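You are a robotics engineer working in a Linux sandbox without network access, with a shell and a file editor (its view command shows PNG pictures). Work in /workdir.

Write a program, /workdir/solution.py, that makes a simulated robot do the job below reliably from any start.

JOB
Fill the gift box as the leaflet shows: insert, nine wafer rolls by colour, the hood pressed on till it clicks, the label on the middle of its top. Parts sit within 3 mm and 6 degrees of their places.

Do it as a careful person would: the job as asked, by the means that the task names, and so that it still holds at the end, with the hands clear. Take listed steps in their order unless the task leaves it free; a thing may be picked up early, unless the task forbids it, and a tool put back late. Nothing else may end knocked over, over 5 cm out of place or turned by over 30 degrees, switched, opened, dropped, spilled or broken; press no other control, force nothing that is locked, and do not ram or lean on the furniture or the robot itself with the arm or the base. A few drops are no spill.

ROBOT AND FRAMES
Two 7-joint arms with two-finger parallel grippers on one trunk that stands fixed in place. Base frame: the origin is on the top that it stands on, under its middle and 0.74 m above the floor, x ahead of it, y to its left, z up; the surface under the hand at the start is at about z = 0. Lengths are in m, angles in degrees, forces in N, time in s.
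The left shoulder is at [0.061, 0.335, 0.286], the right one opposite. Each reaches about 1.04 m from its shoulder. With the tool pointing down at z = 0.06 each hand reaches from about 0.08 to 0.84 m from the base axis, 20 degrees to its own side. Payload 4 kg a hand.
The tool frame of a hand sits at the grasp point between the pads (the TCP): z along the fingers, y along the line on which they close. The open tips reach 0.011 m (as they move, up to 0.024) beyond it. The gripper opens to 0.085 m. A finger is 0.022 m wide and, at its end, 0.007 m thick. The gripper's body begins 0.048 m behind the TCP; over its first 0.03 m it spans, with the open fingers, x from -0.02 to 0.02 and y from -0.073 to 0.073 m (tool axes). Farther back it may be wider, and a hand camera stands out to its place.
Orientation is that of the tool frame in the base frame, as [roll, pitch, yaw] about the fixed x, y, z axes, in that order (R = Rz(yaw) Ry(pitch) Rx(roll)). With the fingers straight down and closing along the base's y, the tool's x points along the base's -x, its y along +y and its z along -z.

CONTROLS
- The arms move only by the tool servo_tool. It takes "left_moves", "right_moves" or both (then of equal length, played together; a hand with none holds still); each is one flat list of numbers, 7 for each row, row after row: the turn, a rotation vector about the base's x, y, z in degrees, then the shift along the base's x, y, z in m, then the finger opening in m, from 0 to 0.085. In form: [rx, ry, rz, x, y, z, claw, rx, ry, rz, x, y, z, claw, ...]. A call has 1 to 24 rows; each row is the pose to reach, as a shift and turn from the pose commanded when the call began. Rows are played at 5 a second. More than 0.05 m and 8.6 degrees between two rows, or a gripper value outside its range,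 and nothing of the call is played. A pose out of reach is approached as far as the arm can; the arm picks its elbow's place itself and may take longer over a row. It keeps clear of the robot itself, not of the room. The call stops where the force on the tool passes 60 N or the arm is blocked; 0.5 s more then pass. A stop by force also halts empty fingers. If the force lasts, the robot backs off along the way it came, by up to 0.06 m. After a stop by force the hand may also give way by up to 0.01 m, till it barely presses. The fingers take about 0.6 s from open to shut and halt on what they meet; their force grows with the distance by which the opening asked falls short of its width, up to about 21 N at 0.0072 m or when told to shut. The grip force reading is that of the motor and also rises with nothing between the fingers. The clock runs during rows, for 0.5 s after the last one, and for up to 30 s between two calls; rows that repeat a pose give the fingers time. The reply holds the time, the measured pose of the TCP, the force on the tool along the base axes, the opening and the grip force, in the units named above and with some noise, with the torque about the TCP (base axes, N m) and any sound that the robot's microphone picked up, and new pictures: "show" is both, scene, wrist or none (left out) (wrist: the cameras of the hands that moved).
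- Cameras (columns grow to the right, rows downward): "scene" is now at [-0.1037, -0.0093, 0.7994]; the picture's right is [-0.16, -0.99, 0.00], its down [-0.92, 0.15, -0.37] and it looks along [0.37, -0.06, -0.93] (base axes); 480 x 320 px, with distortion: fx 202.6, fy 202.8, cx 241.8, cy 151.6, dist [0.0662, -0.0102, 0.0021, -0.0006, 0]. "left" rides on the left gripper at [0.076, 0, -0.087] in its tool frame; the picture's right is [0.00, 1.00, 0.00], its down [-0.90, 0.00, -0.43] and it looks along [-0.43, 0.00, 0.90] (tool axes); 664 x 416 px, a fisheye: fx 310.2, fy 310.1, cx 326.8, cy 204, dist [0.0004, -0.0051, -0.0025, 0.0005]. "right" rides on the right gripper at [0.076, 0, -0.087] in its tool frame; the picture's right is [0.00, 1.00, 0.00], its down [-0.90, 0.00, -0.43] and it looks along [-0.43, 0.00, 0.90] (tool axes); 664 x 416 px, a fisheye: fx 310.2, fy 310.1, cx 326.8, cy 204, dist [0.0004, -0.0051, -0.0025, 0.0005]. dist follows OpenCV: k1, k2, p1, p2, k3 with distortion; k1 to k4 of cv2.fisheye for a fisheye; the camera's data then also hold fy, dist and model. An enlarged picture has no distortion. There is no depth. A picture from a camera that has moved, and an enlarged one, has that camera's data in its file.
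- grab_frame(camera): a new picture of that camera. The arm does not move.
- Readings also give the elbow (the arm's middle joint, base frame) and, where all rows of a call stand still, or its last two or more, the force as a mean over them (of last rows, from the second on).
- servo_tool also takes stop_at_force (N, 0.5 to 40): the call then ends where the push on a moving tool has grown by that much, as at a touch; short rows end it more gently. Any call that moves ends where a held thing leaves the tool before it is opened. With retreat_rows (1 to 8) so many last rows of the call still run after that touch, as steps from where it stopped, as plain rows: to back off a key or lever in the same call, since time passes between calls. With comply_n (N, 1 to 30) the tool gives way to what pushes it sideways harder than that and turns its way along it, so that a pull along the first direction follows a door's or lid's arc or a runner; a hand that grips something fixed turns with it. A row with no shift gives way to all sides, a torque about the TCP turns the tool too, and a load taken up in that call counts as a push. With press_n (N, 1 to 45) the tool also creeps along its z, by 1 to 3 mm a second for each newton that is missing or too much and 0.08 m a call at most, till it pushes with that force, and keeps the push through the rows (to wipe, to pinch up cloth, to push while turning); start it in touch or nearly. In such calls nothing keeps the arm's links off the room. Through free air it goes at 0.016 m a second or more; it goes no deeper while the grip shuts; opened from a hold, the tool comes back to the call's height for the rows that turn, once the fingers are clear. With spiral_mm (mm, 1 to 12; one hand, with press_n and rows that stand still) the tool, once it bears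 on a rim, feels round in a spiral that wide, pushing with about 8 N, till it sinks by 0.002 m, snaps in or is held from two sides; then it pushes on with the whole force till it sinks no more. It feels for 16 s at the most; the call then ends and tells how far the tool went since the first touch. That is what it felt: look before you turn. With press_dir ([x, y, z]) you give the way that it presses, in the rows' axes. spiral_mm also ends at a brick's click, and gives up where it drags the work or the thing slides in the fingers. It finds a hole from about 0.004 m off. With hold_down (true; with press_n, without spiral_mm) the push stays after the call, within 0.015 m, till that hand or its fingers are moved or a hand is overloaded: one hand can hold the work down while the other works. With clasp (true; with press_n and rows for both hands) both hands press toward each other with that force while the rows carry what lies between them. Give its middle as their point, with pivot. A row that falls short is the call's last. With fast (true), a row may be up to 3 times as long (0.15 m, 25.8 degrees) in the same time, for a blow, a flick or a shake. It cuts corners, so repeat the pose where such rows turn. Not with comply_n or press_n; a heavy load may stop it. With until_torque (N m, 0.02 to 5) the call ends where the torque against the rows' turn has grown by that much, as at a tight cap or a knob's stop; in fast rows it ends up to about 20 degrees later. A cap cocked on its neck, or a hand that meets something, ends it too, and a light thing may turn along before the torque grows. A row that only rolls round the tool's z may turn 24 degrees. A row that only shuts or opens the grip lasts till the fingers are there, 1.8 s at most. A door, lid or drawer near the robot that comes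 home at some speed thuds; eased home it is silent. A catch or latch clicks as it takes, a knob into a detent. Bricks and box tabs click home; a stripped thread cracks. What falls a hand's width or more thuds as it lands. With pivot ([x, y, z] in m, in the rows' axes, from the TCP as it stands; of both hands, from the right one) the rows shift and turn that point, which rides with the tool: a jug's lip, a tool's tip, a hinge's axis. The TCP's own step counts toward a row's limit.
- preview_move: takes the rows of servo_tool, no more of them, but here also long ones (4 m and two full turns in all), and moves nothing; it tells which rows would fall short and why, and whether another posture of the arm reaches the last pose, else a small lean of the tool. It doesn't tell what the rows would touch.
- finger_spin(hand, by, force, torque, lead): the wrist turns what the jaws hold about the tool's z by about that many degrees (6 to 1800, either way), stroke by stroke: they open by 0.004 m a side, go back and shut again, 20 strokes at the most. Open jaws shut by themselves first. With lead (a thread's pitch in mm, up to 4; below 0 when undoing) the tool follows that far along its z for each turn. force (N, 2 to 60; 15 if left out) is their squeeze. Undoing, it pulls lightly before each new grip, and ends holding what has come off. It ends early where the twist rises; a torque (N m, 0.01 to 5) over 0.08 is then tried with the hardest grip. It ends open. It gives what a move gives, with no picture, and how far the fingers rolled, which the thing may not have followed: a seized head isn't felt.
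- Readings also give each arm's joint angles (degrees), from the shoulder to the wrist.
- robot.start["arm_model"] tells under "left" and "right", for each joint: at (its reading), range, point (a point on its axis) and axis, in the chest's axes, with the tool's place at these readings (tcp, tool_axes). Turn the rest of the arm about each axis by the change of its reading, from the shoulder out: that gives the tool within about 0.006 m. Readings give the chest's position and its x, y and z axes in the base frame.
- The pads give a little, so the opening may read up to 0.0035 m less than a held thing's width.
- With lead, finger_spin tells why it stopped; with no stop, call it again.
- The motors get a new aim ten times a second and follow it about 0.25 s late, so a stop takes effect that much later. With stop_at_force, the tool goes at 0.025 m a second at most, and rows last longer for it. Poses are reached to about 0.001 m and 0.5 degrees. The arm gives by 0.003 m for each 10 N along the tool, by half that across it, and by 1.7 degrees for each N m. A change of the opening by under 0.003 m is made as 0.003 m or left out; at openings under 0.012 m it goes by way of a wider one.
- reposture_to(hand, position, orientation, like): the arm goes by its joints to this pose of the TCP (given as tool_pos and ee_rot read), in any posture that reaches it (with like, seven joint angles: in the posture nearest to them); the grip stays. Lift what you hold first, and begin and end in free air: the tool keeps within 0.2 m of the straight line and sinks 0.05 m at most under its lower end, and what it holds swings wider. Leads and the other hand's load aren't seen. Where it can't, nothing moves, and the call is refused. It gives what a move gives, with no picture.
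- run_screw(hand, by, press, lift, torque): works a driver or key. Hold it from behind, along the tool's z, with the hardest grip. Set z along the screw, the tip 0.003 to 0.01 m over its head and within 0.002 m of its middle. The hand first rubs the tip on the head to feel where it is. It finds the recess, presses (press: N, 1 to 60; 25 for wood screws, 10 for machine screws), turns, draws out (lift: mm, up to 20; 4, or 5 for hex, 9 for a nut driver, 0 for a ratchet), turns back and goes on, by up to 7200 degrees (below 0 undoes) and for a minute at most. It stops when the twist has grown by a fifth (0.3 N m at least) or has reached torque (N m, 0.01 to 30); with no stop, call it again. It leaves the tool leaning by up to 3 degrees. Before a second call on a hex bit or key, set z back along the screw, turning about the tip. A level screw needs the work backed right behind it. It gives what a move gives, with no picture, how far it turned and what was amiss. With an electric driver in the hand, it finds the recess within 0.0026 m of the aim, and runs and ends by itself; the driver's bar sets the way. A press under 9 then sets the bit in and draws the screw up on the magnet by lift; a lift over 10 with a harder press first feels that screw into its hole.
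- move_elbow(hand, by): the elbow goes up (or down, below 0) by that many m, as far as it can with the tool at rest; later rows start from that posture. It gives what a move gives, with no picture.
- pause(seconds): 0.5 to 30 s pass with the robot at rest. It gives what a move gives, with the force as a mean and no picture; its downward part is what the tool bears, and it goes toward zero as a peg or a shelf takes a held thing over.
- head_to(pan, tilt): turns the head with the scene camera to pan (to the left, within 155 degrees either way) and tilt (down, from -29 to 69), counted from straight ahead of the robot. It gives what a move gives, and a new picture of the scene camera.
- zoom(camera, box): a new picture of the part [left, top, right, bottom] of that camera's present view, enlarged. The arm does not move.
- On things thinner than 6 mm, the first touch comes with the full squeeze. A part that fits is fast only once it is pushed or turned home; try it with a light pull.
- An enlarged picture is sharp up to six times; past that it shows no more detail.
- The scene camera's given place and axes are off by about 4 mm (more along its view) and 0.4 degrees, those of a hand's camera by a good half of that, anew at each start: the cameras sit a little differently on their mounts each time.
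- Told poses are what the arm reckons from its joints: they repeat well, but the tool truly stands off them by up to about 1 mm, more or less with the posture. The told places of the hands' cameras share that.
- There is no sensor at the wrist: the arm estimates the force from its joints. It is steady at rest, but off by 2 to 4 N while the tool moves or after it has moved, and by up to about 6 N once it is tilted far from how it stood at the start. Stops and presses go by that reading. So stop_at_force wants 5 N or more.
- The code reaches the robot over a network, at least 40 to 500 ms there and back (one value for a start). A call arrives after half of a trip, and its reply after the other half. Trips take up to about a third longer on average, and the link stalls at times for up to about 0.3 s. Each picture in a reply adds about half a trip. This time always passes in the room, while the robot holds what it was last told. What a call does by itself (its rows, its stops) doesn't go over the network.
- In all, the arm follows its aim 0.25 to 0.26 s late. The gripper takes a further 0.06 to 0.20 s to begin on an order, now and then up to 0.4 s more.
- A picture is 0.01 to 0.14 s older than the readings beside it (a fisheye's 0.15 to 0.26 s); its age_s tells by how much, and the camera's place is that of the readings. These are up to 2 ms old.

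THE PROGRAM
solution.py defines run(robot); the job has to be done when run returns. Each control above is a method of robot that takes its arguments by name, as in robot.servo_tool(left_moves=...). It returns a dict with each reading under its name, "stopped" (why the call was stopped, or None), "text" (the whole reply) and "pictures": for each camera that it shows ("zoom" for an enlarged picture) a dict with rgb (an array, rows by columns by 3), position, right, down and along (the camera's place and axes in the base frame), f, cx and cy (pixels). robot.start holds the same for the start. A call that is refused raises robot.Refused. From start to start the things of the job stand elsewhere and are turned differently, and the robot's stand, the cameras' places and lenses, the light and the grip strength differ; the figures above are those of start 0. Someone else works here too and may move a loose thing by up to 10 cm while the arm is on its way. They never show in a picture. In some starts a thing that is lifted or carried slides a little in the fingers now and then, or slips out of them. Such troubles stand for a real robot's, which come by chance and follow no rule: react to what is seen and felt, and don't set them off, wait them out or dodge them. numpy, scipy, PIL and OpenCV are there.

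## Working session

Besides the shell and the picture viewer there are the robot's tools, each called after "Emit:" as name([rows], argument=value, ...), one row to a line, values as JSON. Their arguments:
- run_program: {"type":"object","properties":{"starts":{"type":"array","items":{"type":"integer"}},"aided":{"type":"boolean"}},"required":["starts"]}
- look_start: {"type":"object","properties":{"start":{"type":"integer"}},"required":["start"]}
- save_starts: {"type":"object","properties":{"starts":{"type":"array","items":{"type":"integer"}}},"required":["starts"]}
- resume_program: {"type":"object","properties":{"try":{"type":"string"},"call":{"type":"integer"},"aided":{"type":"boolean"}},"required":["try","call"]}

Start 0 reads:
time: 0.0
left_tool_pos: [0.4503, 0.0956, 0.293]
left_ee_rot: [180.0, 0.1, -179.9]
left_contact_force: [0.0, 0.0, -0.1]
left_ft_torque: [-0.01, 0.0, 0.0]
left_finger_gap: 0.0853
left_finger_force: 0.0
left_joint angles: [10.9, 23.8, -30.1, 82.4, 12.1, 76.9, 138.3]
left_elbow: [0.2249, 0.3042, 0.6722]
right_tool_pos: [0.4867, -0.3957, 0.2388]
right_ee_rot: [179.9, 0.1, 180.0]
right_contact_force: [-0.2, 0.1, -0.1]
right_ft_torque: [-0.03, -0.03, 0.0]
right_finger_gap: 0.0853
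right_finger_force: 0.2
right_joint angles: [29.1, 27.1, 56.6, 95.9, -24.0, 70.1, -147.1]
right_elbow: [0.235, -0.2422, 0.6579]
chest position: [-0.0001, 0.0003, 0.2857]
chest axes: [[1.0, 0.0004, 0.0], [-0.0004, 1.0, 0.0], [0.0, 0.0, 1.0]]
head pan, tilt: [-9.4, 68.3]
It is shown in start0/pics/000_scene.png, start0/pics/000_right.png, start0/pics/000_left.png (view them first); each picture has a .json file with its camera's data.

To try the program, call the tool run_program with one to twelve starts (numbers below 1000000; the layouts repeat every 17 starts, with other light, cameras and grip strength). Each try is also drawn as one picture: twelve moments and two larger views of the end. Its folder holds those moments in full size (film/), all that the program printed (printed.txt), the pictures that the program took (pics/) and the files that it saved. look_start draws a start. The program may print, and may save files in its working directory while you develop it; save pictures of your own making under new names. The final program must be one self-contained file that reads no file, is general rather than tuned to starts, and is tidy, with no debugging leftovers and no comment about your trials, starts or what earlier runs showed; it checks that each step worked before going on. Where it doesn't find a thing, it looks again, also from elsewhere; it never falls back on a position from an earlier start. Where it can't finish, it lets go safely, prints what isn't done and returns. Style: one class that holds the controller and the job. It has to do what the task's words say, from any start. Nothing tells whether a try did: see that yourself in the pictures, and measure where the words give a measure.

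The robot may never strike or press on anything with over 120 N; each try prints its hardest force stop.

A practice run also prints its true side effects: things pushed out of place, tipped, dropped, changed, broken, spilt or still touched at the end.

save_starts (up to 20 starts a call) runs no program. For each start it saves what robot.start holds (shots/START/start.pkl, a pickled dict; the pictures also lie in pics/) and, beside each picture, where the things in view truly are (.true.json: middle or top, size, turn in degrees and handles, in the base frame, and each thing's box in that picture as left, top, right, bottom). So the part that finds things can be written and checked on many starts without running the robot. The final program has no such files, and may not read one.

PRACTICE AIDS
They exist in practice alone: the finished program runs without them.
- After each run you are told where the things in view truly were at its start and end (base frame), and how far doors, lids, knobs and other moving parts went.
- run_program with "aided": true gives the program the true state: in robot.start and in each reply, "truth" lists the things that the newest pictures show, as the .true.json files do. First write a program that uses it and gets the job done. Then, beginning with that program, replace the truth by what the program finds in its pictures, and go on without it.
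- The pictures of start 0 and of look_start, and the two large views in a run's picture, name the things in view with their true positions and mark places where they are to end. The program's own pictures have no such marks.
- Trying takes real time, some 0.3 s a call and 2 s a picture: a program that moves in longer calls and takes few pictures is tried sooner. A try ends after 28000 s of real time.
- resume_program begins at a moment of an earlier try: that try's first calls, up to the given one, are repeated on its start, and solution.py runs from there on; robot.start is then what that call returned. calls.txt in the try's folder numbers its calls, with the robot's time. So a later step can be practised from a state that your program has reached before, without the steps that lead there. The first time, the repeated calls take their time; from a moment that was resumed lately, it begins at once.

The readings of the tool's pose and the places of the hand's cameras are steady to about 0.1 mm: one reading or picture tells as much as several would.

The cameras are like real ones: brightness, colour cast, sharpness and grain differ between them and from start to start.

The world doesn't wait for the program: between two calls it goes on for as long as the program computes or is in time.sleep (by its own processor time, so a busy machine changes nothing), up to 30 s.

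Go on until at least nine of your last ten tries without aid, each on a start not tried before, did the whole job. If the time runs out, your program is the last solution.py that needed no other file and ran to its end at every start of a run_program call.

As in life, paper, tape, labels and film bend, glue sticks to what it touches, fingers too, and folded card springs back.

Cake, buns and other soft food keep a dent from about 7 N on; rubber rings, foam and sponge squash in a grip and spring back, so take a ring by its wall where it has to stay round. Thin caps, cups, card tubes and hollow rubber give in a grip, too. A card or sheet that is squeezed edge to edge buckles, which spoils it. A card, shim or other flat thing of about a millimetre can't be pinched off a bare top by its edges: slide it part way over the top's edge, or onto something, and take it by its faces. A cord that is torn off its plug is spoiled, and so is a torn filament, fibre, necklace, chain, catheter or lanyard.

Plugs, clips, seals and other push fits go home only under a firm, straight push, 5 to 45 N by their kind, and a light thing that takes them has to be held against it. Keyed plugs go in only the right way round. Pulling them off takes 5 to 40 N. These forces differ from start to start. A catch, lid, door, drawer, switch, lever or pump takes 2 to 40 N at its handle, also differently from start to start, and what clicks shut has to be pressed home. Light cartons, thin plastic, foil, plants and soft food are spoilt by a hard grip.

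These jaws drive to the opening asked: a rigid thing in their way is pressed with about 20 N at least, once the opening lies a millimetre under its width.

```bash
cd /workdir; ls -laR . | head -50; cat start0/pics/*.json; nproc; free -g; python3 -V
```

```text
.:
total 16
drwxr-xr-x  4 agent agent 4096 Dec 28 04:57 .
drwxr-xr-x 22 root  root  4096 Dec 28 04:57 ..
drwxr-xr-x  2 agent agent 4096 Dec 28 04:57 pics
drwxr-xr-x  3 agent agent 4096 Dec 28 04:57 start0

./pics:
total 8
drwxr-xr-x 2 agent agent 4096 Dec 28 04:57 .
drwxr-xr-x 4 agent agent 4096 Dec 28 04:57 ..

./start0:
total 12
drwxr-xr-x 3 agent agent 4096 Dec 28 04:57 .
drwxr-xr-x 4 agent agent 4096 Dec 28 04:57 ..
drwxr-xr-x 2 agent agent 4096 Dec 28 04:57 pics

./start0/pics:
total 956
drwxr-xr-x 2 agent agent   4096 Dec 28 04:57 .
drwxr-xr-x 3 agent agent   4096 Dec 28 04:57 ..
-rw-r--r-- 1 agent agent    273 Jan  1  1970 000_left.json
-rw-r--r-- 1 agent agent 445727 Jan  1  1970 000_left.png
-rw-r--r-- 1 agent agent    274 Jan  1  1970 000_right.json
-rw-r--r-- 1 agent agent 306500 Jan  1  1970 000_right.png
-rw-r--r-- 1 agent agent    279 Jan  1  1970 000_scene.json
-rw-r--r-- 1 agent agent 202844 Jan  1  1970 000_scene.png
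{"position": [0.3744, 0.096, 0.3798], "right": [-0.0007, 1.0, -0.0019], "down": [0.9019, 0.0015, 0.4321], "along": [0.4321, -0.0014, -0.9019], "f": 310.2, "cx": 326.8, "cy": 204.0, "fy": 310.1, "dist": [0.0004, -0.0051, -0.0025, 0.0005], "model": "fisheye", "age_s": 0.169}{"position": [0.4119, -0.3966, 0.3258], "right": [0.0015, 1.0, 0.0002], "down": [0.9019, -0.0014, 0.4319], "along": [0.4319, -0.0004, -0.9019], "f": 310.2, "cx": 326.8, "cy": 204.0, "fy": 310.1, "dist": [0.0004, -0.0051, -0.0025, 0.0005], "model": "fisheye", "age_s": 0.199}{"position": [-0.1037, -0.0093, 0.7994], "right": [-0.1626, -0.9867, 0.0], "down": [-0.9165, 0.151, -0.3703], "along": [0.3654, -0.0602, -0.9289], "f": 202.6, "cx": 241.8, "cy": 151.6, "fy": 202.8, "dist": [0.0662, -0.0102, 0.0021, -0.0006, 0], "model": "radial", "age_s": 0.045}2
               total        used        free      shared  buff/cache   available
Mem:               3           0           3           0           0           3
Swap:              0           0           0
Python 3.13.15
```

View /workdir/start0/pics/000_scene.png

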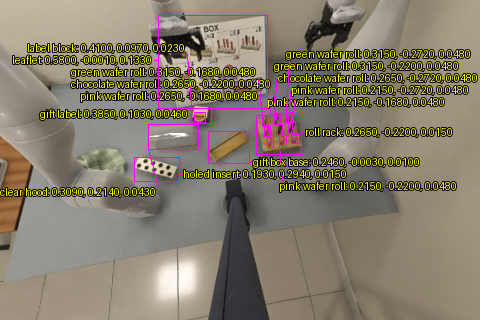

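View /workdir/start0/pics/000_right.png

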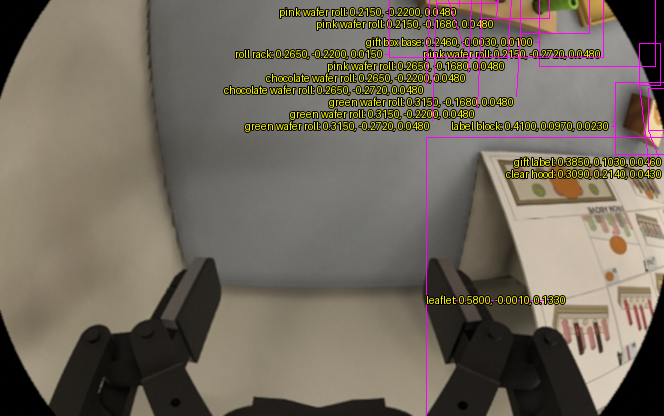

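View /workdir/start0/pics/000_left.png

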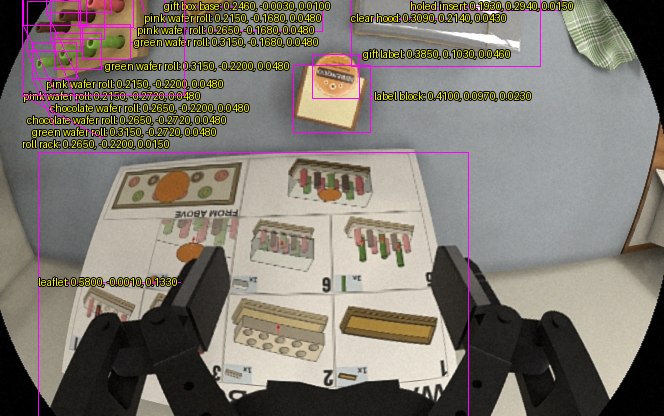

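Emit:
save_starts(starts=[0,1,2,3,4,5,6,7,8,9,10,11,12,13,14,15,16])

```text
shots/0: start.pkl, pics/000_scene.true.json, pics/000_right.true.json, pics/000_left.true.json
shots/1: start.pkl, pics/000_scene.true.json, pics/000_right.true.json, pics/000_left.true.json
shots/2: start.pkl, pics/000_scene.true.json, pics/000_right.true.json, pics/000_left.true.json
shots/3: start.pkl, pics/000_scene.true.json, pics/000_right.true.json, pics/000_left.true.json
shots/4: start.pkl, pics/000_scene.true.json, pics/000_right.true.json, pics/000_left.true.json
shots/5: start.pkl, pics/000_scene.true.json, pics/000_right.true.json, pics/000_left.true.json
shots/6: start.pkl, pics/000_scene.true.json, pics/000_right.true.json, pics/000_left.true.json
shots/7: start.pkl, pics/000_scene.true.json, pics/000_right.true.json, pics/000_left.true.json
shots/8: start.pkl, pics/000_scene.true.json, pics/000_right.true.json, pics/000_left.true.json
shots/9: start.pkl, pics/000_scene.true.json, pics/000_right.true.json, pics/000_left.true.json
shots/10: start.pkl, pics/000_scene.true.json, pics/000_right.true.json, pics/000_left.true.json
shots/11: start.pkl, pics/000_scene.true.json, pics/000_right.true.json, pics/000_left.true.json
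shots/12: start.pkl, pics/000_scene.true.json, pics/000_right.true.json, pics/000_left.true.json
shots/13: start.pkl, pics/000_scene.true.json, pics/000_right.true.json, pics/000_left.true.json
shots/14: start.pkl, pics/000_scene.true.json, pics/000_right.true.json, pics/000_left.true.json
shots/15: start.pkl, pics/000_scene.true.json, pics/000_right.true.json, pics/000_left.true.json
shots/16: start.pkl, pics/000_scene.true.json, pics/000_right.true.json, pics/000_left.true.json
```

Emit:
look_start(start=1)

```text
time: 0.0
left_tool_pos: [0.3754, -0.0276, 0.275]
left_ee_rot: [180.0, 0.0, -180.0]
left_contact_force: [0.0, -0.1, 0.1]
left_ft_torque: [0.01, 0.0, 0.0]
left_finger_gap: 0.0853
left_finger_force: 0.0
left_joint angles: [46.3, 24.6, -3.4, 81.0, 1.5, 74.4, 130.3]
left_elbow: [0.185, 0.2079, 0.6689]
right_tool_pos: [0.4462, -0.4939, 0.3012]
right_ee_rot: [180.0, 0.1, 179.9]
right_contact_force: [0.0, -0.1, 0.2]
right_ft_torque: [0.0, 0.01, 0.01]
right_finger_gap: 0.0853
right_finger_force: 0.0
right_joint angles: [9.0, 18.5, 44.4, 90.0, -13.2, 76.9, -143.2]
right_elbow: [0.197, -0.3159, 0.6829]
chest position: [0.0001, 0.0001, 0.2857]
chest axes: [[1.0, 0.0, 0.0], [0.0, 1.0, 0.0], [0.0, 0.0, 1.0]]
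head pan, tilt: [-11.7, 61.2]
pictures: runs/002_start1/pics/000_scene.png, runs/002_start1/pics/000_right.png, runs/002_start1/pics/000_left.png
```

```bash
cd /workdir; ls shots/0/pics; cat shots/0/pics/000_scene.true.json; echo; python3 -c "
import pickle
d=pickle.load(open('shots/0/start.pkl','rb'))
for k,v in d.items():
    if k=='pictures':
        for c,p in v.items(): print(c,{a:(b if a!='rgb' else b.shape) for a,b in p.items()})
    else: print(k,v)
"; pip list 2>/dev/null
```

```text
000_left.json
000_left.png
000_left.true.json
000_right.json
000_right.png
000_right.true.json
000_scene.json
000_scene.png
000_scene.true.json
{"time_s": 0.0, "things": [{"name": "gift box base", "centre": [0.246, -0.003, 0.01], "size": [0.173, 0.06, 0.02], "yaw": 116.0, "tilt": 0, "foot_top_z": [0.0, 0.02], "box": [208, 131, 249, 163]}, {"name": "holed insert", "centre": [0.193, 0.294, 0.015], "size": [0.16, 0.047, 0.03], "yaw": -115.0, "tilt": 0, "foot_top_z": [0.0, 0.03], "box": [134, 157, 179, 181]}, {"name": "pink wafer roll", "centre": [0.215, -0.168, 0.048], "size": [0.016, 0.016, 0.085], "yaw": -90.0, "tilt": 0, "foot_top_z": [0.005, 0.09], "box": [267, 137, 273, 147]}, {"name": "pink wafer roll", "centre": [0.215, -0.22, 0.048], "size": [0.016, 0.016, 0.085], "yaw": -90.0, "tilt": 0, "foot_top_z": [0.005, 0.09], "box": [279, 135, 286, 145]}, {"name": "pink wafer roll", "centre": [0.215, -0.272, 0.048], "size": [0.016, 0.016, 0.085], "yaw": -90.0, "tilt": 0, "foot_top_z": [0.005, 0.09], "box": [291, 134, 299, 143]}, {"name": "pink wafer roll", "centre": [0.265, -0.168, 0.048], "size": [0.016, 0.016, 0.085], "yaw": -90.0, "tilt": 0, "foot_top_z": [0.005, 0.09], "box": [264, 126, 270, 136]}, {"name": "chocolate wafer roll", "centre": [0.265, -0.22, 0.048], "size": [0.016,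 0.016, 0.085], "yaw": -90.0, "tilt": 0, "foot_top_z": [0.005, 0.09], "box": [277, 124, 282, 135]}, {"name": "chocolate wafer roll", "centre": [0.265, -0.272, 0.048], "size": [0.016, 0.016, 0.085], "yaw": -90.0, "tilt": 0, "foot_top_z": [0.005, 0.09], "box": [288, 122, 295, 133]}, {"name": "green wafer roll", "centre": [0.315, -0.168, 0.048], "size": [0.016, 0.016, 0.085], "yaw": -90.0, "tilt": 0, "foot_top_z": [0.005, 0.09], "box": [262, 115, 267, 126]}, {"name": "green wafer roll", "centre": [0.315, -0.22, 0.048], "size": [0.016, 0.016, 0.085], "yaw": -90.0, "tilt": 0, "foot_top_z": [0.005, 0.09], "box": [274, 113, 280, 124]}, {"name": "green wafer roll", "centre": [0.315, -0.272, 0.048], "size": [0.016, 0.016, 0.085], "yaw": -90.0, "tilt": 0, "foot_top_z": [0.005, 0.09], "box": [286, 112, 292, 122]}, {"name": "gift label", "centre": [0.385, 0.103, 0.046], "size": [0.048, 0.048, 0.0], "yaw": -104.0, "tilt": 0, "foot_top_z": [0.046, 0.047], "box": [194, 112, 205, 122]}, {"name": "clear hood", "centre": [0.309, 0.214, 0.043], "size": [0.173, 0.06, 0.086], "yaw": -93.0, "tilt": 0, "foot_top_z": [0.0, 0.086], "box": [148, 124, 198, 149]}, {"name": "leaflet", "centre": [0.58, -0.001, 0.133], "size": [0.42, 0.193, 0.265], "yaw": -88.0, "tilt": 0, "foot_top_z": [0.0, 0.265], "box": [158, 15, 267, 108]}, {"name": "label block", "centre": [0.41, 0.097, 0.023], "size": [0.07, 0.06, 0.046], "yaw": -104.0, "tilt": 0, "foot_top_z": [0.0, 0.046], "box": [191, 105, 211, 123]}, {"name": "roll rack", "centre": [0.265, -0.22, 0.015], "size": [0.16, 0.15, 0.03], "yaw": -90.0, "tilt": 0, "foot_top_z": [0.0, 0.03], "box": [256, 115, 301, 154]}]}
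stopped None
text time: 0.0
left_tool_pos: [0.4503, 0.0956, 0.293]
left_ee_rot: [180.0, 0.1, -179.9]
left_contact_force: [0.0, 0.0, -0.1]
left_ft_torque: [-0.01, 0.0, 0.0]
left_finger_gap: 0.0853
left_finger_force: 0.0
left_joint angles: [10.9, 23.8, -30.1, 82.4, 12.1, 76.9, 138.3]
left_elbow: [0.2249, 0.3042, 0.6722]
right_tool_pos: [0.4867, -0.3957, 0.2388]
right_ee_rot: [179.9, 0.1, 180.0]
right_contact_force: [-0.2, 0.1, -0.1]
right_ft_torque: [-0.03, -0.03, 0.0]
right_finger_gap: 0.0853
right_finger_force: 0.2
right_joint angles: [29.1, 27.1, 56.6, 95.9, -24.0, 70.1, -147.1]
right_elbow: [0.235, -0.2422, 0.6579]
chest position: [-0.0001, 0.0003, 0.2857]
chest axes: [[1.0, 0.0004, 0.0], [-0.0004, 1.0, 0.0], [0.0, 0.0, 1.0]]
head pan, tilt: [-9.4, 68.3]
time 0.0
left_tool_pos [0.4503, 0.0956, 0.293]
left_ee_rot [180.0, 0.1, -179.9]
left_contact_force [0.0, 0.0, -0.1]
left_ft_torque [-0.01, 0.0, 0.0]
left_finger_gap 0.0853
left_finger_force 0.0
left_joint angles [10.9, 23.8, -30.1, 82.4, 12.1, 76.9, 138.3]
left_elbow [0.2249, 0.3042, 0.6722]
right_tool_pos [0.4867, -0.3957, 0.2388]
right_ee_rot [179.9, 0.1, 180.0]
right_contact_force [-0.2, 0.1, -0.1]
right_ft_torque [-0.03, -0.03, 0.0]
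right_finger_gap 0.0853
right_finger_force 0.2
right_joint angles [29.1, 27.1, 56.6, 95.9, -24.0, 70.1, -147.1]
right_elbow [0.235, -0.2422, 0.6579]
chest position [-0.0001, 0.0003, 0.2857]
chest axes [[1.0, 0.0004, 0.0], [-0.0004, 1.0, 0.0], [0.0, 0.0, 1.0]]
head pan, tilt [-9.4, 68.3]
scene {'position': array([-0.1037, -0.0093,  0.7994]), 'right': array([-0.1626, -0.9867,  0.    ]), 'down': array([-0.9165,  0.151 , -0.3703]), 'along': array([ 0.3654, -0.0602, -0.9289]), 'f': 202.6, 'cx': 241.8, 'cy': 151.6, 'fy': 202.8, 'dist': array([ 0.0662, -0.0102,  0.0021, -0.0006,  0.    ]), 'model': 'radial', 'age_s': 0.045, 'rgb': (320, 480, 3)}
right {'position': array([ 0.4119, -0.3966,  0.3258]), 'right': array([1.5e-03, 1.0e+00, 2.0e-04]), 'down': array([ 0.9019, -0.0014,  0.4319]), 'along': array([ 4.319e-01, -4.000e-04, -9.019e-01]), 'f': 310.2, 'cx': 326.8, 'cy': 204.0, 'fy': 310.1, 'dist': array([ 0.0004, -0.0051, -0.0025,  0.0005]), 'model': 'fisheye', 'age_s': 0.199, 'rgb': (416, 664, 3)}
left {'position': array([0.3744, 0.096 , 0.3798]), 'right': array([-7.0e-04,  1.0e+00, -1.9e-03]), 'down': array([0.9019, 0.0015, 0.4321]), 'along': array([ 0.4321, -0.0014, -0.9019]), 'f': 310.2, 'cx': 326.8, 'cy': 204.0, 'fy': 310.1, 'dist': array([ 0.0004, -0.0051, -0.0025,  0.0005]), 'model': 'fisheye', 'age_s': 0.169, 'rgb': (416, 664, 3)}
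arm_model {'left': {'at': [10.95, 23.83, -30.15, 82.38, 12.06, 76.94, 138.25], 'range': [[-175.0, 175.0], [-126.0, 126.0], [-175.0, 175.0], [2.0, 145.0], [-175.0, 175.0], [-117.0, 117.0], [-175.0, 175.0]], 'point': [[0.06, 0.33, -0.1283], [0.061, 0.3353, 0.0], [0.1457, 0.3254, 0.1925], [0.2252, 0.3044, 0.3862], [0.373, 0.1645, 0.3406], [0.4499, 0.0958, 0.3168], [0.45, 0.0956, 0.1493]], 'axis': [[0.0, 0.0, -1.0], [0.1899, 0.9818, 0.0], [0.3966, -0.0767, 0.9148], [0.6153, 0.7617, -0.2029], [0.7278, -0.6478, -0.225], [0.665, 0.7468, 0.0007], [0.0013, -0.0001, -1.0]], 'slides': [False, False, False, False, False, False, False], 'tcp': [0.4502, 0.0956, 0.0073], 'tool_axes': [[-1.0, -0.0012, -0.0013], [-0.0012, 1.0, -0.0001], [0.0013, -0.0001, -1.0]]}, 'right': {'at': [29.14, 27.07, 56.6, 95.91, -23.97, 70.07, -147.11], 'range': [[-175.0, 175.0], [-126.0, 126.0], [-175.0, 175.0], [2.0, 145.0], [-175.0, 175.0], [-117.0, 117.0], [-175.0, 175.0]], 'point': [[0.06, -0.33, -0.1283], [0.0626, -0.3347, 0.0], [0.1493, -0.2937, 0.1874], [0.2354, -0.2417, 0.3723], [0.4023, -0.3427, 0.2988], [0.486, -0.3967, 0.2627], [0.4863, -0.3962, 0.0953]], 'axis': [[0.0, 0.0, 1.0], [-0.4869, 0.8734, 0.0], [-0.3974, -0.2216, -0.8905], [0.3813, 0.8428, -0.3799], [-0.7893, 0.5107, 0.3409], [0.5439, 0.8391, 0.0023], [-0.0013, -0.0019, 1.0]], 'slides': [False, False, False, False, False, False, False], 'tcp': [0.4865, -0.3959, -0.0468], 'tool_axes': [[-1.0, 0.0011, -0.0013], [0.0011, 1.0, 0.0019], [0.0013, 0.0019, -1.0]]}}
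```

```bash
cd /workdir; python3 -c "
from PIL import Image
import numpy as np
for part,rng in enumerate([range(0,9),range(9,17)]):
    W=Image.new('RGB',(640*3,480*3))
    for n,i in enumerate(rng):
        im=Image.open(f'shots/{i}/pics/000_scene.png').crop((80,0,400,240)).resize((640,480),Image.LANCZOS)
        W.paste(im,((n%3)*640,(n//3)*480))
    W.save(f'pics/scenes{part}.png')
"
```

```text
(no output)
```

View /workdir/pics/scenes0.png

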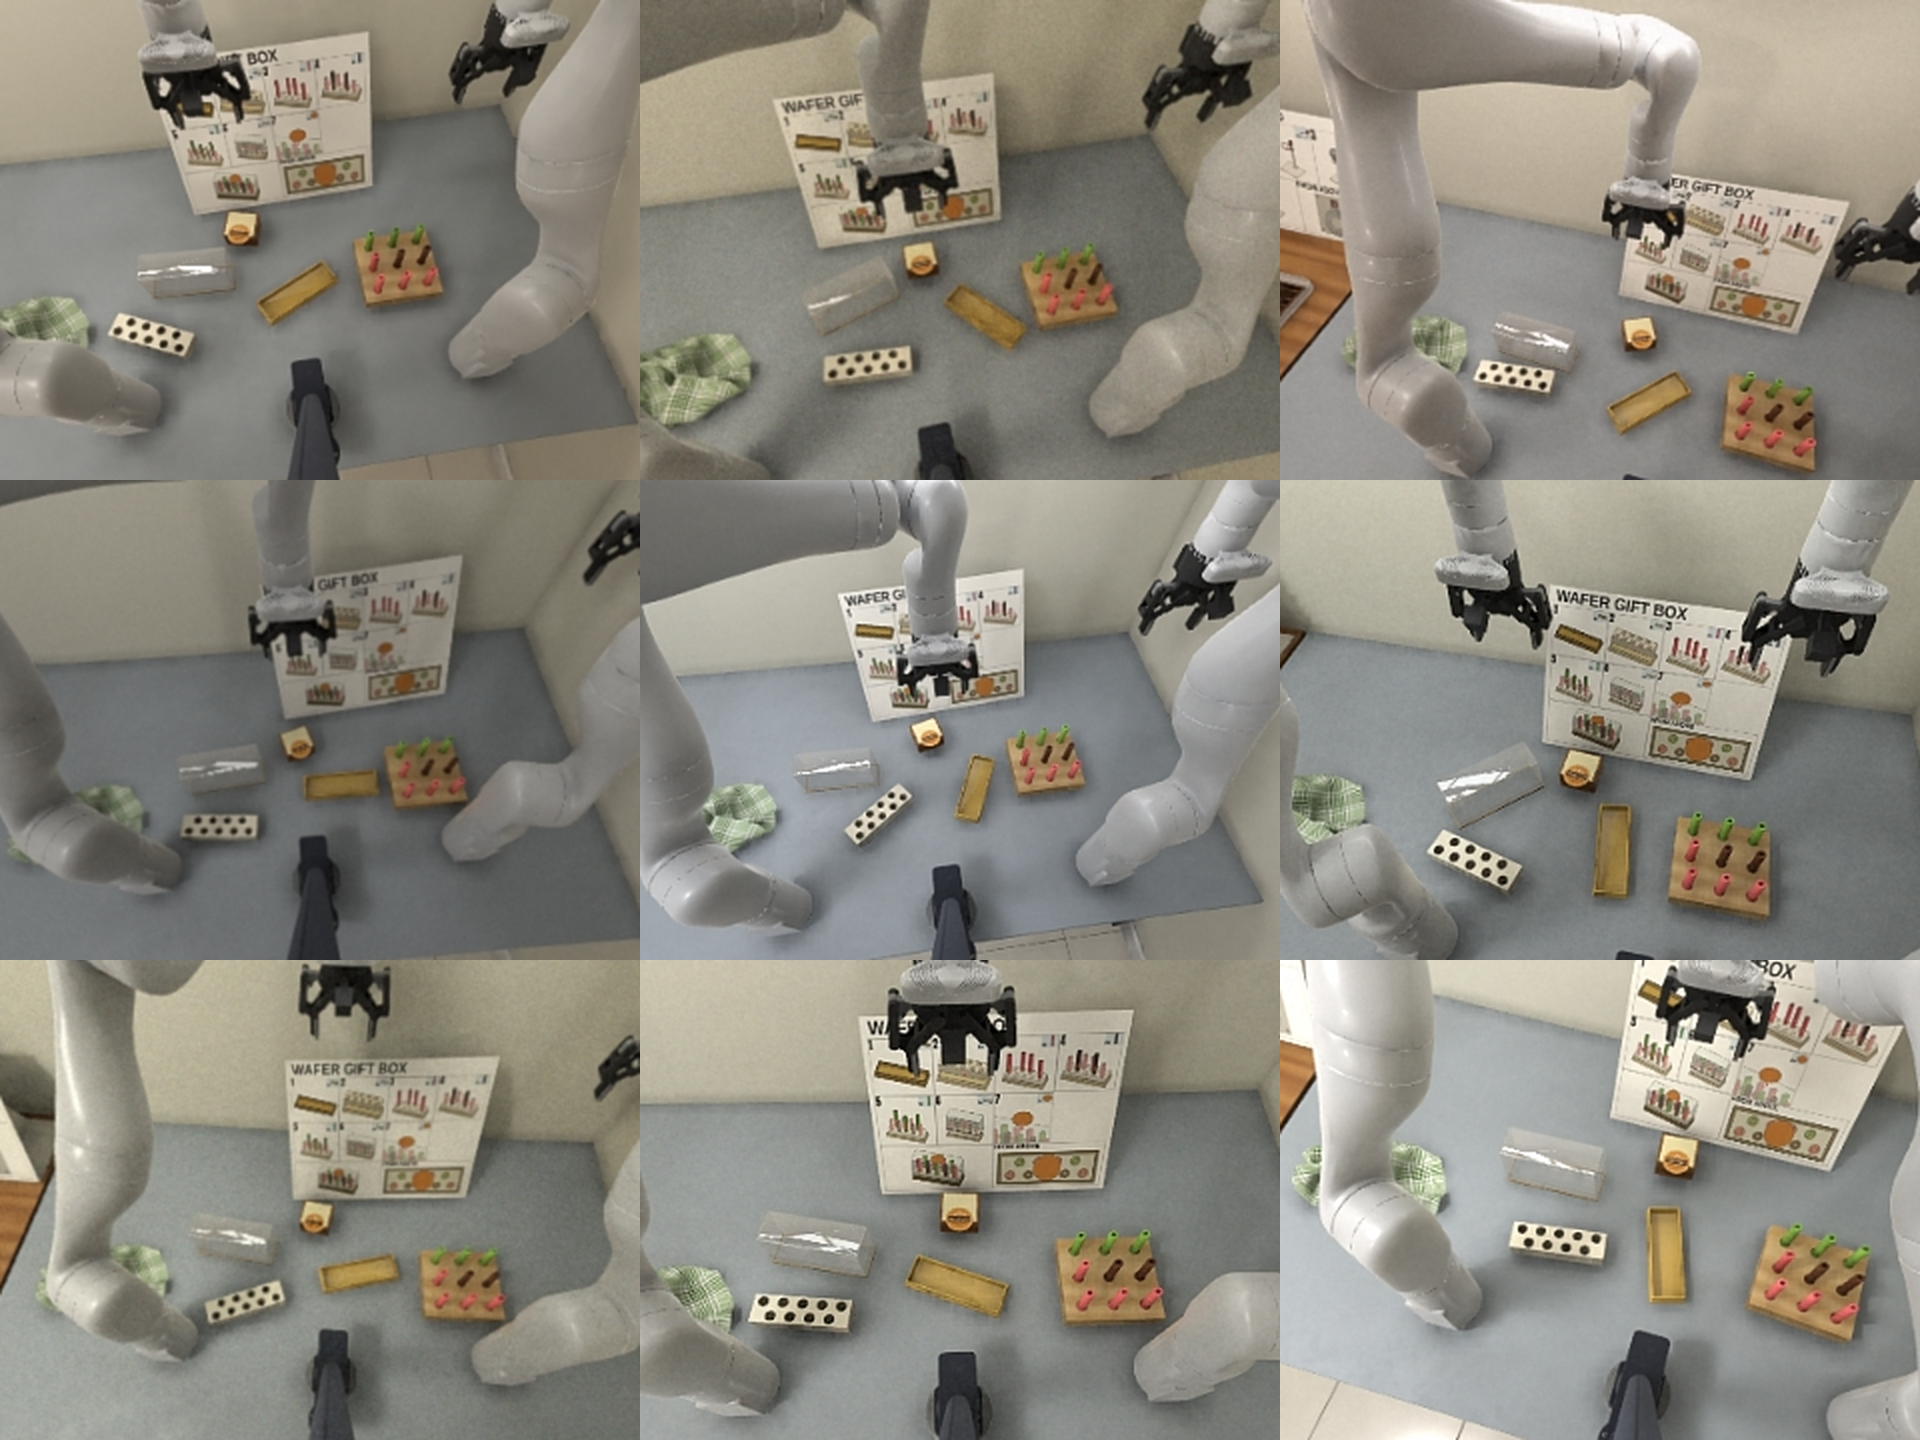

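```bash
cd /workdir; python3 -c "
import json,pickle
for i in range(17):
    t=json.load(open(f'shots/{i}/pics/000_scene.true.json'))['things']
    d=pickle.load(open(f'shots/{i}/start.pkl','rb'))
    s=''
    for x in t:
        if 'wafer' in x['name']: continue
        s+=' %s(%.2f,%.2f,%d)'%(x['name'].split()[-1],x['centre'][0],x['centre'][1],x['yaw'])
    print(i,s, ''.join(x['name'][0] for x in t if 'wafer' in x['name']), d['head pan, tilt'] if 'head pan, tilt' in d else '',d['left_tool_pos'],d['right_tool_pos'])
    print('    ',{x['name'].split()[-1]:x['size'] for x in t if x['name'].split()[-1] in('base','insert','hood','label','block','roll','rack')}, t[0]['foot_top_z'])
"; python3 -c "
import cv2,scipy,numpy;print(cv2.__version__,scipy.__version__,numpy.__version__)
import importlib
for m in ['torch','sklearn','matplotlib','skimage','numba','mujoco']:
    try: importlib.import_module(m);print(m)
    except Exception as e: print('no',m)
"
```

```text
0  base(0.25,-0.00,116) insert(0.19,0.29,-115) label(0.39,0.10,-104) hood(0.31,0.21,-93) leaflet(0.58,-0.00,-88) block(0.41,0.10,-104) rack(0.27,-0.22,-90) ppppccggg [-9.4, 68.3] [0.4503, 0.0956, 0.293] [0.4867, -0.3957, 0.2388]
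     {'base': [0.173, 0.06, 0.02], 'insert': [0.16, 0.047, 0.03], 'roll': [0.016, 0.016, 0.085], 'label': [0.048, 0.048, 0.0], 'hood': [0.173, 0.06, 0.086], 'block': [0.07, 0.06, 0.046], 'rack': [0.16, 0.15, 0.03]} [0.0, 0.02]
1  base(0.29,-0.14,40) insert(0.23,0.10,-94) label(0.42,-0.03,-89) hood(0.38,0.12,-70) block(0.45,-0.03,-89) leaflet(0.63,-0.03,-90) rack(0.32,-0.32,-90) ppppccggg [-11.7, 61.2] [0.3754, -0.0276, 0.275] [0.4462, -0.4939, 0.3012]
     {'base': [0.173, 0.06, 0.02], 'insert': [0.16, 0.047, 0.03], 'roll': [0.016, 0.016, 0.085], 'label': [0.048, 0.048, 0.0], 'hood': [0.173, 0.06, 0.086], 'block': [0.07, 0.06, 0.046], 'rack': [0.16, 0.15, 0.03]} [0.0, 0.02]
2  base(0.24,0.01,-46) insert(0.22,0.29,-84) label(0.36,0.06,-67) hood(0.30,0.28,-93) block(0.39,0.07,-67) leaflet(0.59,-0.07,-90) rack(0.27,-0.22,-90) ppppccggg [15.4, 55.0] [0.4508, 0.0913, 0.2594] [0.3751, -0.2662, 0.344]
     {'base': [0.173, 0.06, 0.02], 'insert': [0.16, 0.047, 0.03], 'roll': [0.016, 0.016, 0.085], 'label': [0.048, 0.048, 0.0], 'hood': [0.173, 0.06, 0.086], 'block': [0.07, 0.06, 0.046], 'rack': [0.16, 0.15, 0.03]} [0.0, 0.02]
3  base(0.21,-0.08,-91) insert(0.14,0.20,-96) label(0.30,0.01,-74) hood(0.26,0.19,-85) block(0.32,0.02,-74) leaflet(0.52,-0.16,-85) rack(0.21,-0.27,-90) ppppccggg [-5.7, 67.7] [0.3759, -0.0014, 0.2731] [0.4058, -0.5462, 0.3475]
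     {'base': [0.173, 0.06, 0.02], 'insert': [0.16, 0.047, 0.03], 'roll': [0.016, 0.016, 0.085], 'label': [0.048, 0.048, 0.0], 'hood': [0.173, 0.06, 0.086], 'block': [0.07, 0.06, 0.046], 'rack': [0.16, 0.15, 0.03]} [0.0, 0.02]
4  base(0.28,-0.09,157) insert(0.23,0.14,-52) label(0.41,0.00,-75) hood(0.35,0.23,88) block(0.43,0.01,-75) leaflet(0.62,-0.06,-86) rack(0.32,-0.27,-90) ppppccggg [-8.5, 63.6] [0.3753, -0.0314, 0.256] [0.4352, -0.4891, 0.2921]
     {'base': [0.173, 0.06, 0.02], 'insert': [0.16, 0.047, 0.03], 'roll': [0.016, 0.016, 0.085], 'label': [0.048, 0.048, 0.0], 'hood': [0.173, 0.06, 0.086], 'block': [0.07, 0.06, 0.046], 'rack': [0.16, 0.15, 0.03]} [0.0, 0.02]
5  base(0.27,0.07,-173) insert(0.19,0.29,-105) label(0.38,0.16,-95) hood(0.34,0.30,132) block(0.41,0.15,-95) leaflet(0.56,0.04,-92) rack(0.27,-0.12,-90) ppppccggg [11.0, 58.2] [0.4691, 0.275, 0.2783] [0.4378, -0.1419, 0.3292]
     {'base': [0.173, 0.06, 0.02], 'insert': [0.16, 0.047, 0.03], 'roll': [0.016, 0.016, 0.085], 'label': [0.048, 0.048, 0.0], 'hood': [0.173, 0.06, 0.086], 'block': [0.07, 0.06, 0.046], 'rack': [0.16, 0.15, 0.03]} [0.0, 0.02]
6  base(0.23,-0.05,-75) insert(0.14,0.19,-68) label(0.33,0.06,-99) hood(0.28,0.23,-96) leaflet(0.53,-0.09,-86) block(0.36,0.06,-99) rack(0.21,-0.27,-88) ppppccggg [3.7, 66.2] [0.5428, 0.0158, 0.3444] [0.4734, -0.4787, 0.2964]
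     {'base': [0.173, 0.06, 0.02], 'insert': [0.16, 0.047, 0.03], 'roll': [0.016, 0.016, 0.085], 'label': [0.048, 0.048, 0.0], 'hood': [0.173, 0.06, 0.086], 'block': [0.07, 0.06, 0.046], 'rack': [0.16, 0.15, 0.03]} [0.0, 0.02]
7  base(0.21,-0.00,-112) insert(0.17,0.25,84) label(0.33,-0.01,-94) hood(0.28,0.23,-102) leaflet(0.50,-0.07,-90) block(0.35,-0.01,-94) rack(0.21,-0.26,-90) ppppccggg [-2.7, 66.1] [0.3762, -0.0069, 0.3429] [0.4816, -0.5386, 0.2697]
     {'base': [0.173, 0.06, 0.02], 'insert': [0.16, 0.047, 0.03], 'roll': [0.016, 0.016, 0.085], 'label': [0.048, 0.048, 0.0], 'hood': [0.173, 0.06, 0.086], 'block': [0.07, 0.06, 0.046], 'rack': [0.16, 0.15, 0.03]} [0.0, 0.02]
8  base(0.24,0.01,17) insert(0.20,0.19,99) label(0.40,0.04,-85) hood(0.34,0.24,-88) leaflet(0.59,-0.02,-90) block(0.43,0.04,-85) rack(0.26,-0.22,-94) ppppccggg [16.9, 68.2] [0.4583, 0.0406, 0.2573] [0.4367, -0.323, 0.3066]
     {'base': [0.173, 0.06, 0.02], 'insert': [0.16, 0.047, 0.03], 'roll': [0.016, 0.016, 0.085], 'label': [0.048, 0.048, 0.0], 'hood': [0.173, 0.06, 0.086], 'block': [0.07, 0.06, 0.046], 'rack': [0.16, 0.15, 0.03]} [0.0, 0.02]
9  base(0.31,-0.08,-28) insert(0.24,0.18,78) label(0.45,0.01,-99) hood(0.35,0.14,-99) leaflet(0.64,-0.02,-90) block(0.47,0.01,-99) rack(0.32,-0.32,-90) ppppccggg [6.2, 51.0] [0.5435, -0.0052, 0.3404] [0.3869, -0.3826, 0.3375]
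     {'base': [0.173, 0.06, 0.02], 'insert': [0.16, 0.047, 0.03], 'roll': [0.016, 0.016, 0.085], 'label': [0.048, 0.048, 0.0], 'hood': [0.173, 0.06, 0.086], 'block': [0.07, 0.06, 0.046], 'rack': [0.16, 0.15, 0.03]} [0.0, 0.02]
10  base(0.27,0.01,178) insert(0.20,0.27,119) label(0.39,0.03,-96) hood(0.34,0.23,-82) leaflet(0.57,-0.00,-88) block(0.41,0.03,-96) rack(0.27,-0.22,-90) ppppccggg [5.8, 63.1] [0.4466, 0.1085, 0.3082] [0.4845, -0.3973, 0.2476]
     {'base': [0.173, 0.06, 0.02], 'insert': [0.16, 0.047, 0.03], 'roll': [0.016, 0.016, 0.085], 'label': [0.048, 0.048, 0.0], 'hood': [0.173, 0.06, 0.086], 'block': [0.07, 0.06, 0.046], 'rack': [0.16, 0.15, 0.03]} [0.0, 0.02]
11  base(0.27,0.00,122) insert(0.21,0.23,81) label(0.38,0.08,-105) hood(0.34,0.25,-98) leaflet(0.57,0.01,-94) block(0.41,0.07,-105) rack(0.27,-0.22,-90) ppppccggg [3.2, 62.6] [0.537, 0.0842, 0.3247] [0.5154, -0.3806, 0.3189]
     {'base': [0.173, 0.06, 0.02], 'insert': [0.16, 0.047, 0.03], 'roll': [0.016, 0.016, 0.085], 'label': [0.048, 0.048, 0.0], 'hood': [0.173, 0.06, 0.086], 'block': [0.07, 0.06, 0.046], 'rack': [0.16, 0.15, 0.03]} [0.0, 0.02]
12  base(0.24,0.05,10) insert(0.18,0.30,-87) label(0.39,0.16,-103) hood(0.33,0.29,-36) leaflet(0.58,0.20,-88) block(0.41,0.15,-103) rack(0.27,-0.12,-90) ppppccggg [20.8, 68.8] [0.4118, 0.2048, 0.3374] [0.5189, -0.1615, 0.2388]
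     {'base': [0.173, 0.06, 0.02], 'insert': [0.16, 0.047, 0.03], 'roll': [0.016, 0.016, 0.085], 'label': [0.048, 0.048, 0.0], 'hood': [0.173, 0.06, 0.086], 'block': [0.07, 0.06, 0.046], 'rack': [0.16, 0.15, 0.03]} [0.0, 0.02]
13  base(0.20,0.01,137) insert(0.16,0.32,79) label(0.34,0.10,-81) hood(0.28,0.34,102) leaflet(0.53,0.09,-88) block(0.37,0.11,-81) rack(0.21,-0.17,-90) ppppccggg [14.4, 64.9] [0.4313, 0.1588, 0.3042] [0.454, -0.2988, 0.2488]
     {'base': [0.173, 0.06, 0.02], 'insert': [0.16, 0.047, 0.03], 'roll': [0.016, 0.016, 0.085], 'label': [0.048, 0.048, 0.0], 'hood': [0.173, 0.06, 0.086], 'block': [0.07, 0.06, 0.046], 'rack': [0.16, 0.15, 0.03]} [0.0, 0.02]
14  base(0.32,0.04,-10) insert(0.24,0.20,-96) label(0.43,0.05,-91) hood(0.36,0.25,-93) block(0.46,0.05,-91) leaflet(0.61,-0.01,-91) rack(0.31,-0.22,-89) ppppccggg [-6.6, 64.2] [0.4408, 0.1305, 0.2945] [0.4815, -0.2528, 0.2967]
     {'base': [0.173, 0.06, 0.02], 'insert': [0.16, 0.047, 0.03], 'roll': [0.016, 0.016, 0.085], 'label': [0.048, 0.048, 0.0], 'hood': [0.173, 0.06, 0.086], 'block': [0.07, 0.06, 0.046], 'rack': [0.16, 0.15, 0.03]} [0.0, 0.02]
15  base(0.24,0.05,152) insert(0.19,0.31,65) label(0.38,0.09,-91) hood(0.33,0.28,-93) block(0.40,0.09,-91) leaflet(0.57,-0.02,-86) rack(0.27,-0.17,-90) ppppccggg [8.1, 63.8] [0.4298, 0.1642, 0.2906] [0.4195, -0.1891, 0.3203]
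     {'base': [0.173, 0.06, 0.02], 'insert': [0.16, 0.047, 0.03], 'roll': [0.016, 0.016, 0.085], 'label': [0.048, 0.048, 0.0], 'hood': [0.173, 0.06, 0.086], 'block': [0.07, 0.06, 0.046], 'rack': [0.16, 0.15, 0.03]} [0.0, 0.02]
16  base(0.29,-0.14,-175) insert(0.27,0.06,150) label(0.41,0.02,-123) hood(0.36,0.19,171) leaflet(0.64,-0.19,-90) block(0.43,0.01,-123) rack(0.32,-0.32,-90) ppppccggg [-14.5, 68.2] [0.5409, -0.0493, 0.3385] [0.4208, -0.6238, 0.2627]
     {'base': [0.173, 0.06, 0.02], 'insert': [0.16, 0.047, 0.03], 'roll': [0.016, 0.016, 0.085], 'label': [0.048, 0.048, 0.0], 'hood': [0.173, 0.06, 0.086], 'block': [0.07, 0.06, 0.046], 'rack': [0.16, 0.15, 0.03]} [0.0, 0.02]
4.12.0 1.16.1 2.3.5
no torch
no sklearn
no matplotlib
no skimage
no numba
mujoco
```

```bash
mkdir -p /workdir/dev; cd /workdir; cat > dev/base.py <<'EOF'
import numpy as np, cv2, pickle
from scipy.spatial.transform import Rotation as Rot

def down(yaw, tilt=0.0):
    """Tool pointing down; yaw 0 = start orientation."""
    return Rot.from_euler('z', yaw, degrees=True) * Rot.from_euler('y', tilt, degrees=True) * Rot.from_euler('xyz', [180, 0, 180], degrees=True)

def project(pic, P):
    P = np.atleast_2d(P) - pic['position']
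    x, y, z = P @ pic['right'], P @ pic['down'], P @ pic['along']
    d = pic.get('dist'); fy = pic.get('fy', pic['f'])
    if pic.get('model') == 'fisheye':
        r = np.hypot(x, y); t = np.arctan2(r, z)
        td = t * (1 + d[0]*t**2 + d[1]*t**4 + d[2]*t**6 + d[3]*t**8)
        s = td / np.maximum(r, 1e-9); a, b = x*s, y*s
    else:
        a, b = x/z, y/z
        if d is not None:
            r2 = a*a+b*b; k = 1+d[0]*r2+d[1]*r2**2+d[4]*r2**3
            a, b = a*k+2*d[2]*a*b+d[3]*(r2+2*a*a), b*k+d[2]*(r2+2*b*b)+2*d[3]*a*b
    return np.stack([pic['cx']+pic['f']*a, pic['cy']+fy*b], 1)

class X:
    def __init__(s, robot):
        s.r = robot; s.last = robot.start
        s.cmd = {h: [np.array(robot.start[h+'_tool_pos']), Rot.from_euler('xyz', robot.start[h+'_ee_rot'], degrees=True), min(0.085, robot.start[h+'_finger_gap'])] for h in ('left', 'right')}
        s.n = 0
        s.truth = robot.start.get('truth')
    def thing(s, name):
        t = s.truth['things'] if isinstance(s.truth, dict) else s.truth
        return [x for x in t if name in x['name']]
    def move(s, h, p=None, R=None, g=None, step=0.04, hold=0, **kw):
        p0, R0, g0 = s.cmd[h]
        p = p0 if p is None else np.array(p, float); R = R0 if R is None else R; g = g0 if g is None else g
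        rv = (R*R0.inv()).as_rotvec(degrees=True)
        n = max(1, int(np.ceil(max(np.linalg.norm(p-p0)/step, np.linalg.norm(rv)/8))))
        done = 0
        while done < n:
            m = min(24-hold, n-done)
            rows = []
            for i in list(range(1, m+1))+[m]*hold:
                rows += list(rv*i/n)+list((p-p0)*i/n)+[g]
            done += m
            k = dict(kw)
            if done < n: k.pop('show', None)
            s.last = s.r.servo_tool(**{h+'_moves': [float(x) for x in rows]}, **k)
            if s.last['stopped']: break
        s.cmd[h] = [p, R, g]
        if s.last['stopped']:
            print('STOP', s.last['stopped'])
            s.cmd[h] = [np.array(s.last[h+'_tool_pos']), Rot.from_euler('xyz', s.last[h+'_ee_rot'], degrees=True), g]
        return s.last
    def save(s, name, pic):
        pickle.dump(pic, open(name+'.pkl', 'wb'))
        cv2.imwrite(name+'.png', pic['rgb'][..., ::-1])
    def zoom_at(s, cam, P, half, name):
        pic = s.r.grab_frame(camera=cam)['pictures'][cam]
        u, v = project(pic, P)[0]
        H, W = pic['rgb'].shape[:2]
        box = [max(0, u-half*1.5), max(0, v-half), min(W, u+half*1.5), min(H, v+half)]
        z = s.r.zoom(camera=cam, box=[int(b) for b in box])
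        s.save(name, z['pictures']['zoom'])
        print(name, box, {k: v for k, v in z['pictures']['zoom'].items() if k != 'rgb'}, z['pictures']['zoom']['rgb'].shape)
        return z
EOF
cat dev/base.py > solution.py; cat >> solution.py <<'EOF'

def run(robot):
    x = X(robot)
    print(type(x.truth), str(x.truth)[:300])
    x.move('left', [0.40, 0.45, 0.33])
    r = robot.head_to(pan=0, tilt=58); print(r['text'])
    L = np.array(x.thing('leaflet')[0]['centre'])
    x.zoom_at('scene', L, 50, 'leaf')
    x.zoom_at('scene', L+[0,0.1,0.06], 27, 'leaf1')
    x.zoom_at('scene', L+[0,-0.1,0.06], 27, 'leaf2')
    x.zoom_at('scene', L+[-0.05,0.1,-0.05], 27, 'leaf3')
    x.zoom_at('scene', L+[-0.05,-0.1,-0.05], 27, 'leaf4')
    for n in ['base', 'insert', 'hood', 'label block', 'rack']:
        x.zoom_at('scene', x.thing(n)[0]['centre'], 27, 's_'+n.split()[-1])
    for n in ['insert', 'hood', 'label block', 'base']:
        c = np.array(x.thing(n)[0]['centre'])
        r = x.move('left', [c[0]+0.02, c[1], 0.15], show='wrist')
        print(r['text'])
        x.save('w_'+n.split()[-1], r['pictures']['left'])
        x.zoom_at('left', c, 110, 'wz_'+n.split()[-1])
EOF
```

```text
(no output)
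```

Emit:
run_program(starts=[0], aided=true)

```text
start 0: the program ran to its end; ended at 18 s after 34 calls; force stops 0; side effects: none; picture: runs/003_start0/film.png
truly, at the start (base frame, m): gift box base middle [0.246, -0.003, 0.01], turned 116.0 degrees; holed insert middle [0.193, 0.294, 0.015], turned -115.0 degrees; pink wafer roll middle [0.215, -0.168, 0.048], turned -90.0 degrees; pink wafer roll middle [0.215, -0.22, 0.048], turned -90.0 degrees; pink wafer roll middle [0.215, -0.272, 0.048], turned -90.0 degrees; pink wafer roll middle [0.265, -0.168, 0.048], turned -90.0 degrees; chocolate wafer roll middle [0.265, -0.22, 0.048], turned -90.0 degrees; chocolate wafer roll middle [0.265, -0.272, 0.048], turned -90.0 degrees; green wafer roll middle [0.315, -0.168, 0.048], turned -90.0 degrees; green wafer roll middle [0.315, -0.22, 0.048], turned -90.0 degrees; green wafer roll middle [0.315, -0.272, 0.048], turned -90.0 degrees; gift label middle [0.385, 0.103, 0.046], turned -104.0 degrees; clear hood middle [0.309, 0.214, 0.043], turned -93.0 degrees; leaflet middle [0.58, -0.001, 0.133], turned -88.0 degrees; label block middle [0.41, 0.097, 0.023], turned -104.0 degrees; roll rack middle [0.265, -0.22, 0.015], turned -90.0 degrees
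truly, at the end (base frame, m): gift box base middle [0.246, -0.003, 0.01], turned 116.0 degrees; holed insert middle [0.193, 0.294, 0.015], turned -115.0 degrees; pink wafer roll middle [0.215, -0.168, 0.048], turned -90.0 degrees; pink wafer roll middle [0.215, -0.22, 0.048], turned -90.0 degrees; pink wafer roll middle [0.215, -0.272, 0.048], turned -90.0 degrees; pink wafer roll middle [0.265, -0.168, 0.048], turned -90.0 degrees; chocolate wafer roll middle [0.265, -0.22, 0.048], turned -90.0 degrees; chocolate wafer roll middle [0.265, -0.272, 0.048], turned -90.0 degrees; green wafer roll middle [0.315, -0.168, 0.048], turned -90.0 degrees; green wafer roll middle [0.315, -0.22, 0.048], turned -90.0 degrees; green wafer roll middle [0.315, -0.272, 0.048], turned -90.0 degrees; gift label middle [0.385, 0.103, 0.046], turned -104.0 degrees; clear hood middle [0.309, 0.214, 0.043], turned -93.0 degrees; label block middle [0.41, 0.097, 0.023], turned -104.0 degrees; roll rack middle [0.265, -0.22, 0.015], turned -90.0 degrees; leaflet middle [0.58, -0.001, 0.133], turned -88.0 degrees
: array([ 0.4317, -0.0013, -0.902 ]), 'f': 495.1, 'cx': 349.1, 'cy': 461.6, 'age_s': 0.182} (664, 664, 3)
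time: 15.6
left_tool_pos: [0.4356, 0.101, 0.1549]
left_ee_rot: [180.0, 0.0, -179.9]
left_contact_force: [-0.8, -0.5, 1.7]
left_ft_torque: [0.05, -0.15, 0.1]
left_finger_gap: 0.0853
left_finger_force: 0.1
left_joint angles: [-3.7, 39.9, -56.1, 99.6, 37.4, 61.3, 114.6]
left_elbow: [0.325, 0.3551, 0.6122]
right_tool_pos: [0.4865, -0.3961, 0.2389]
right_ee_rot: [179.9, 0.1, 180.0]
right_contact_force: [-1.0, 0.6, -0.5]
right_ft_torque: [-0.13, -0.14, 0.02]
right_finger_gap: 0.0853
right_finger_force: 0.3
right_joint angles: [29.1, 27.0, 56.6, 95.9, -24.0, 70.1, -147.1]
right_elbow: [0.2349, -0.242, 0.6579]
left joints allow a turn about the tool's z of: [90.0, -360.0]
chest position: [-0.0001, 0.0003, 0.2857]
chest axes: [[1.0, -0.0001, 0.0], [0.0001, 1.0, 0.0], [0.0, 0.0, 1.0]]
head pan, tilt: [-0.1, 58.0]
wz_block [np.float64(155.92466297121723), np.float64(25.348013454605564), np.float64(485.92466297121723), np.float64(245.34801345460556)] {'position': array([0.3596, 0.1016, 0.2416]), 'right': array([-8.e-04,  1.e+00, -2.e-03]), 'down': array([0.9019, 0.0016, 0.432 ]), 'along': array([ 0.432 , -0.0015, -0.9019]), 'f': 488.4, 'cx': 349.2, 'cy': 477.6, 'age_s': 0.169} (664, 664, 3)
time: 17.8
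left_tool_pos: [0.2704, 0.0012, 0.1553]
left_ee_rot: [179.9, 0.3, -179.9]
left_contact_force: [-1.8, -1.1, 0.9]
left_ft_torque: [0.18, -0.22, -0.09]
left_finger_gap: 0.0853
left_finger_force: 0.1
left_joint angles: [19.2, 33.7, -56.1, 108.9, 34.1, 55.9, 88.8]
left_elbow: [0.279, 0.2628, 0.6391]
right_tool_pos: [0.4865, -0.3959, 0.2388]
right_ee_rot: [179.9, 0.1, 180.0]
right_contact_force: [-1.1, 0.5, -0.5]
right_ft_torque: [-0.12, -0.16, 0.03]
right_finger_gap: 0.0853
right_finger_force: 0.1
right_joint angles: [29.1, 27.1, 56.6, 95.9, -24.0, 70.1, -147.1]
right_elbow: [0.2349, -0.242, 0.6579]
left joints allow a turn about the tool's z of: [120.0, -350.0]
chest position: [-0.0001, 0.0003, 0.2857]
chest axes: [[1.0, 0.0, 0.0], [0.0, 1.0, 0.0], [0.0, 0.0, 1.0]]
head pan, tilt: [-0.1, 58.0]
wz_base [np.float64(156.49266015797372), np.float64(22.050493632602752), np.float64(486.4926601579737), np.float64(242.05049363260275)] {'position': array([0.1955, 0.0014, 0.242 ]), 'right': array([-6.0e-04,  1.0e+00, -2.4e-03]), 'down': array([0.9019, 0.0015, 0.432 ]), 'along': array([ 0.432 , -0.0018, -0.9019]), 'f': 485.8, 'cx': 346.7, 'cy': 483.3, 'age_s': 0.182} (664, 664, 3)
```

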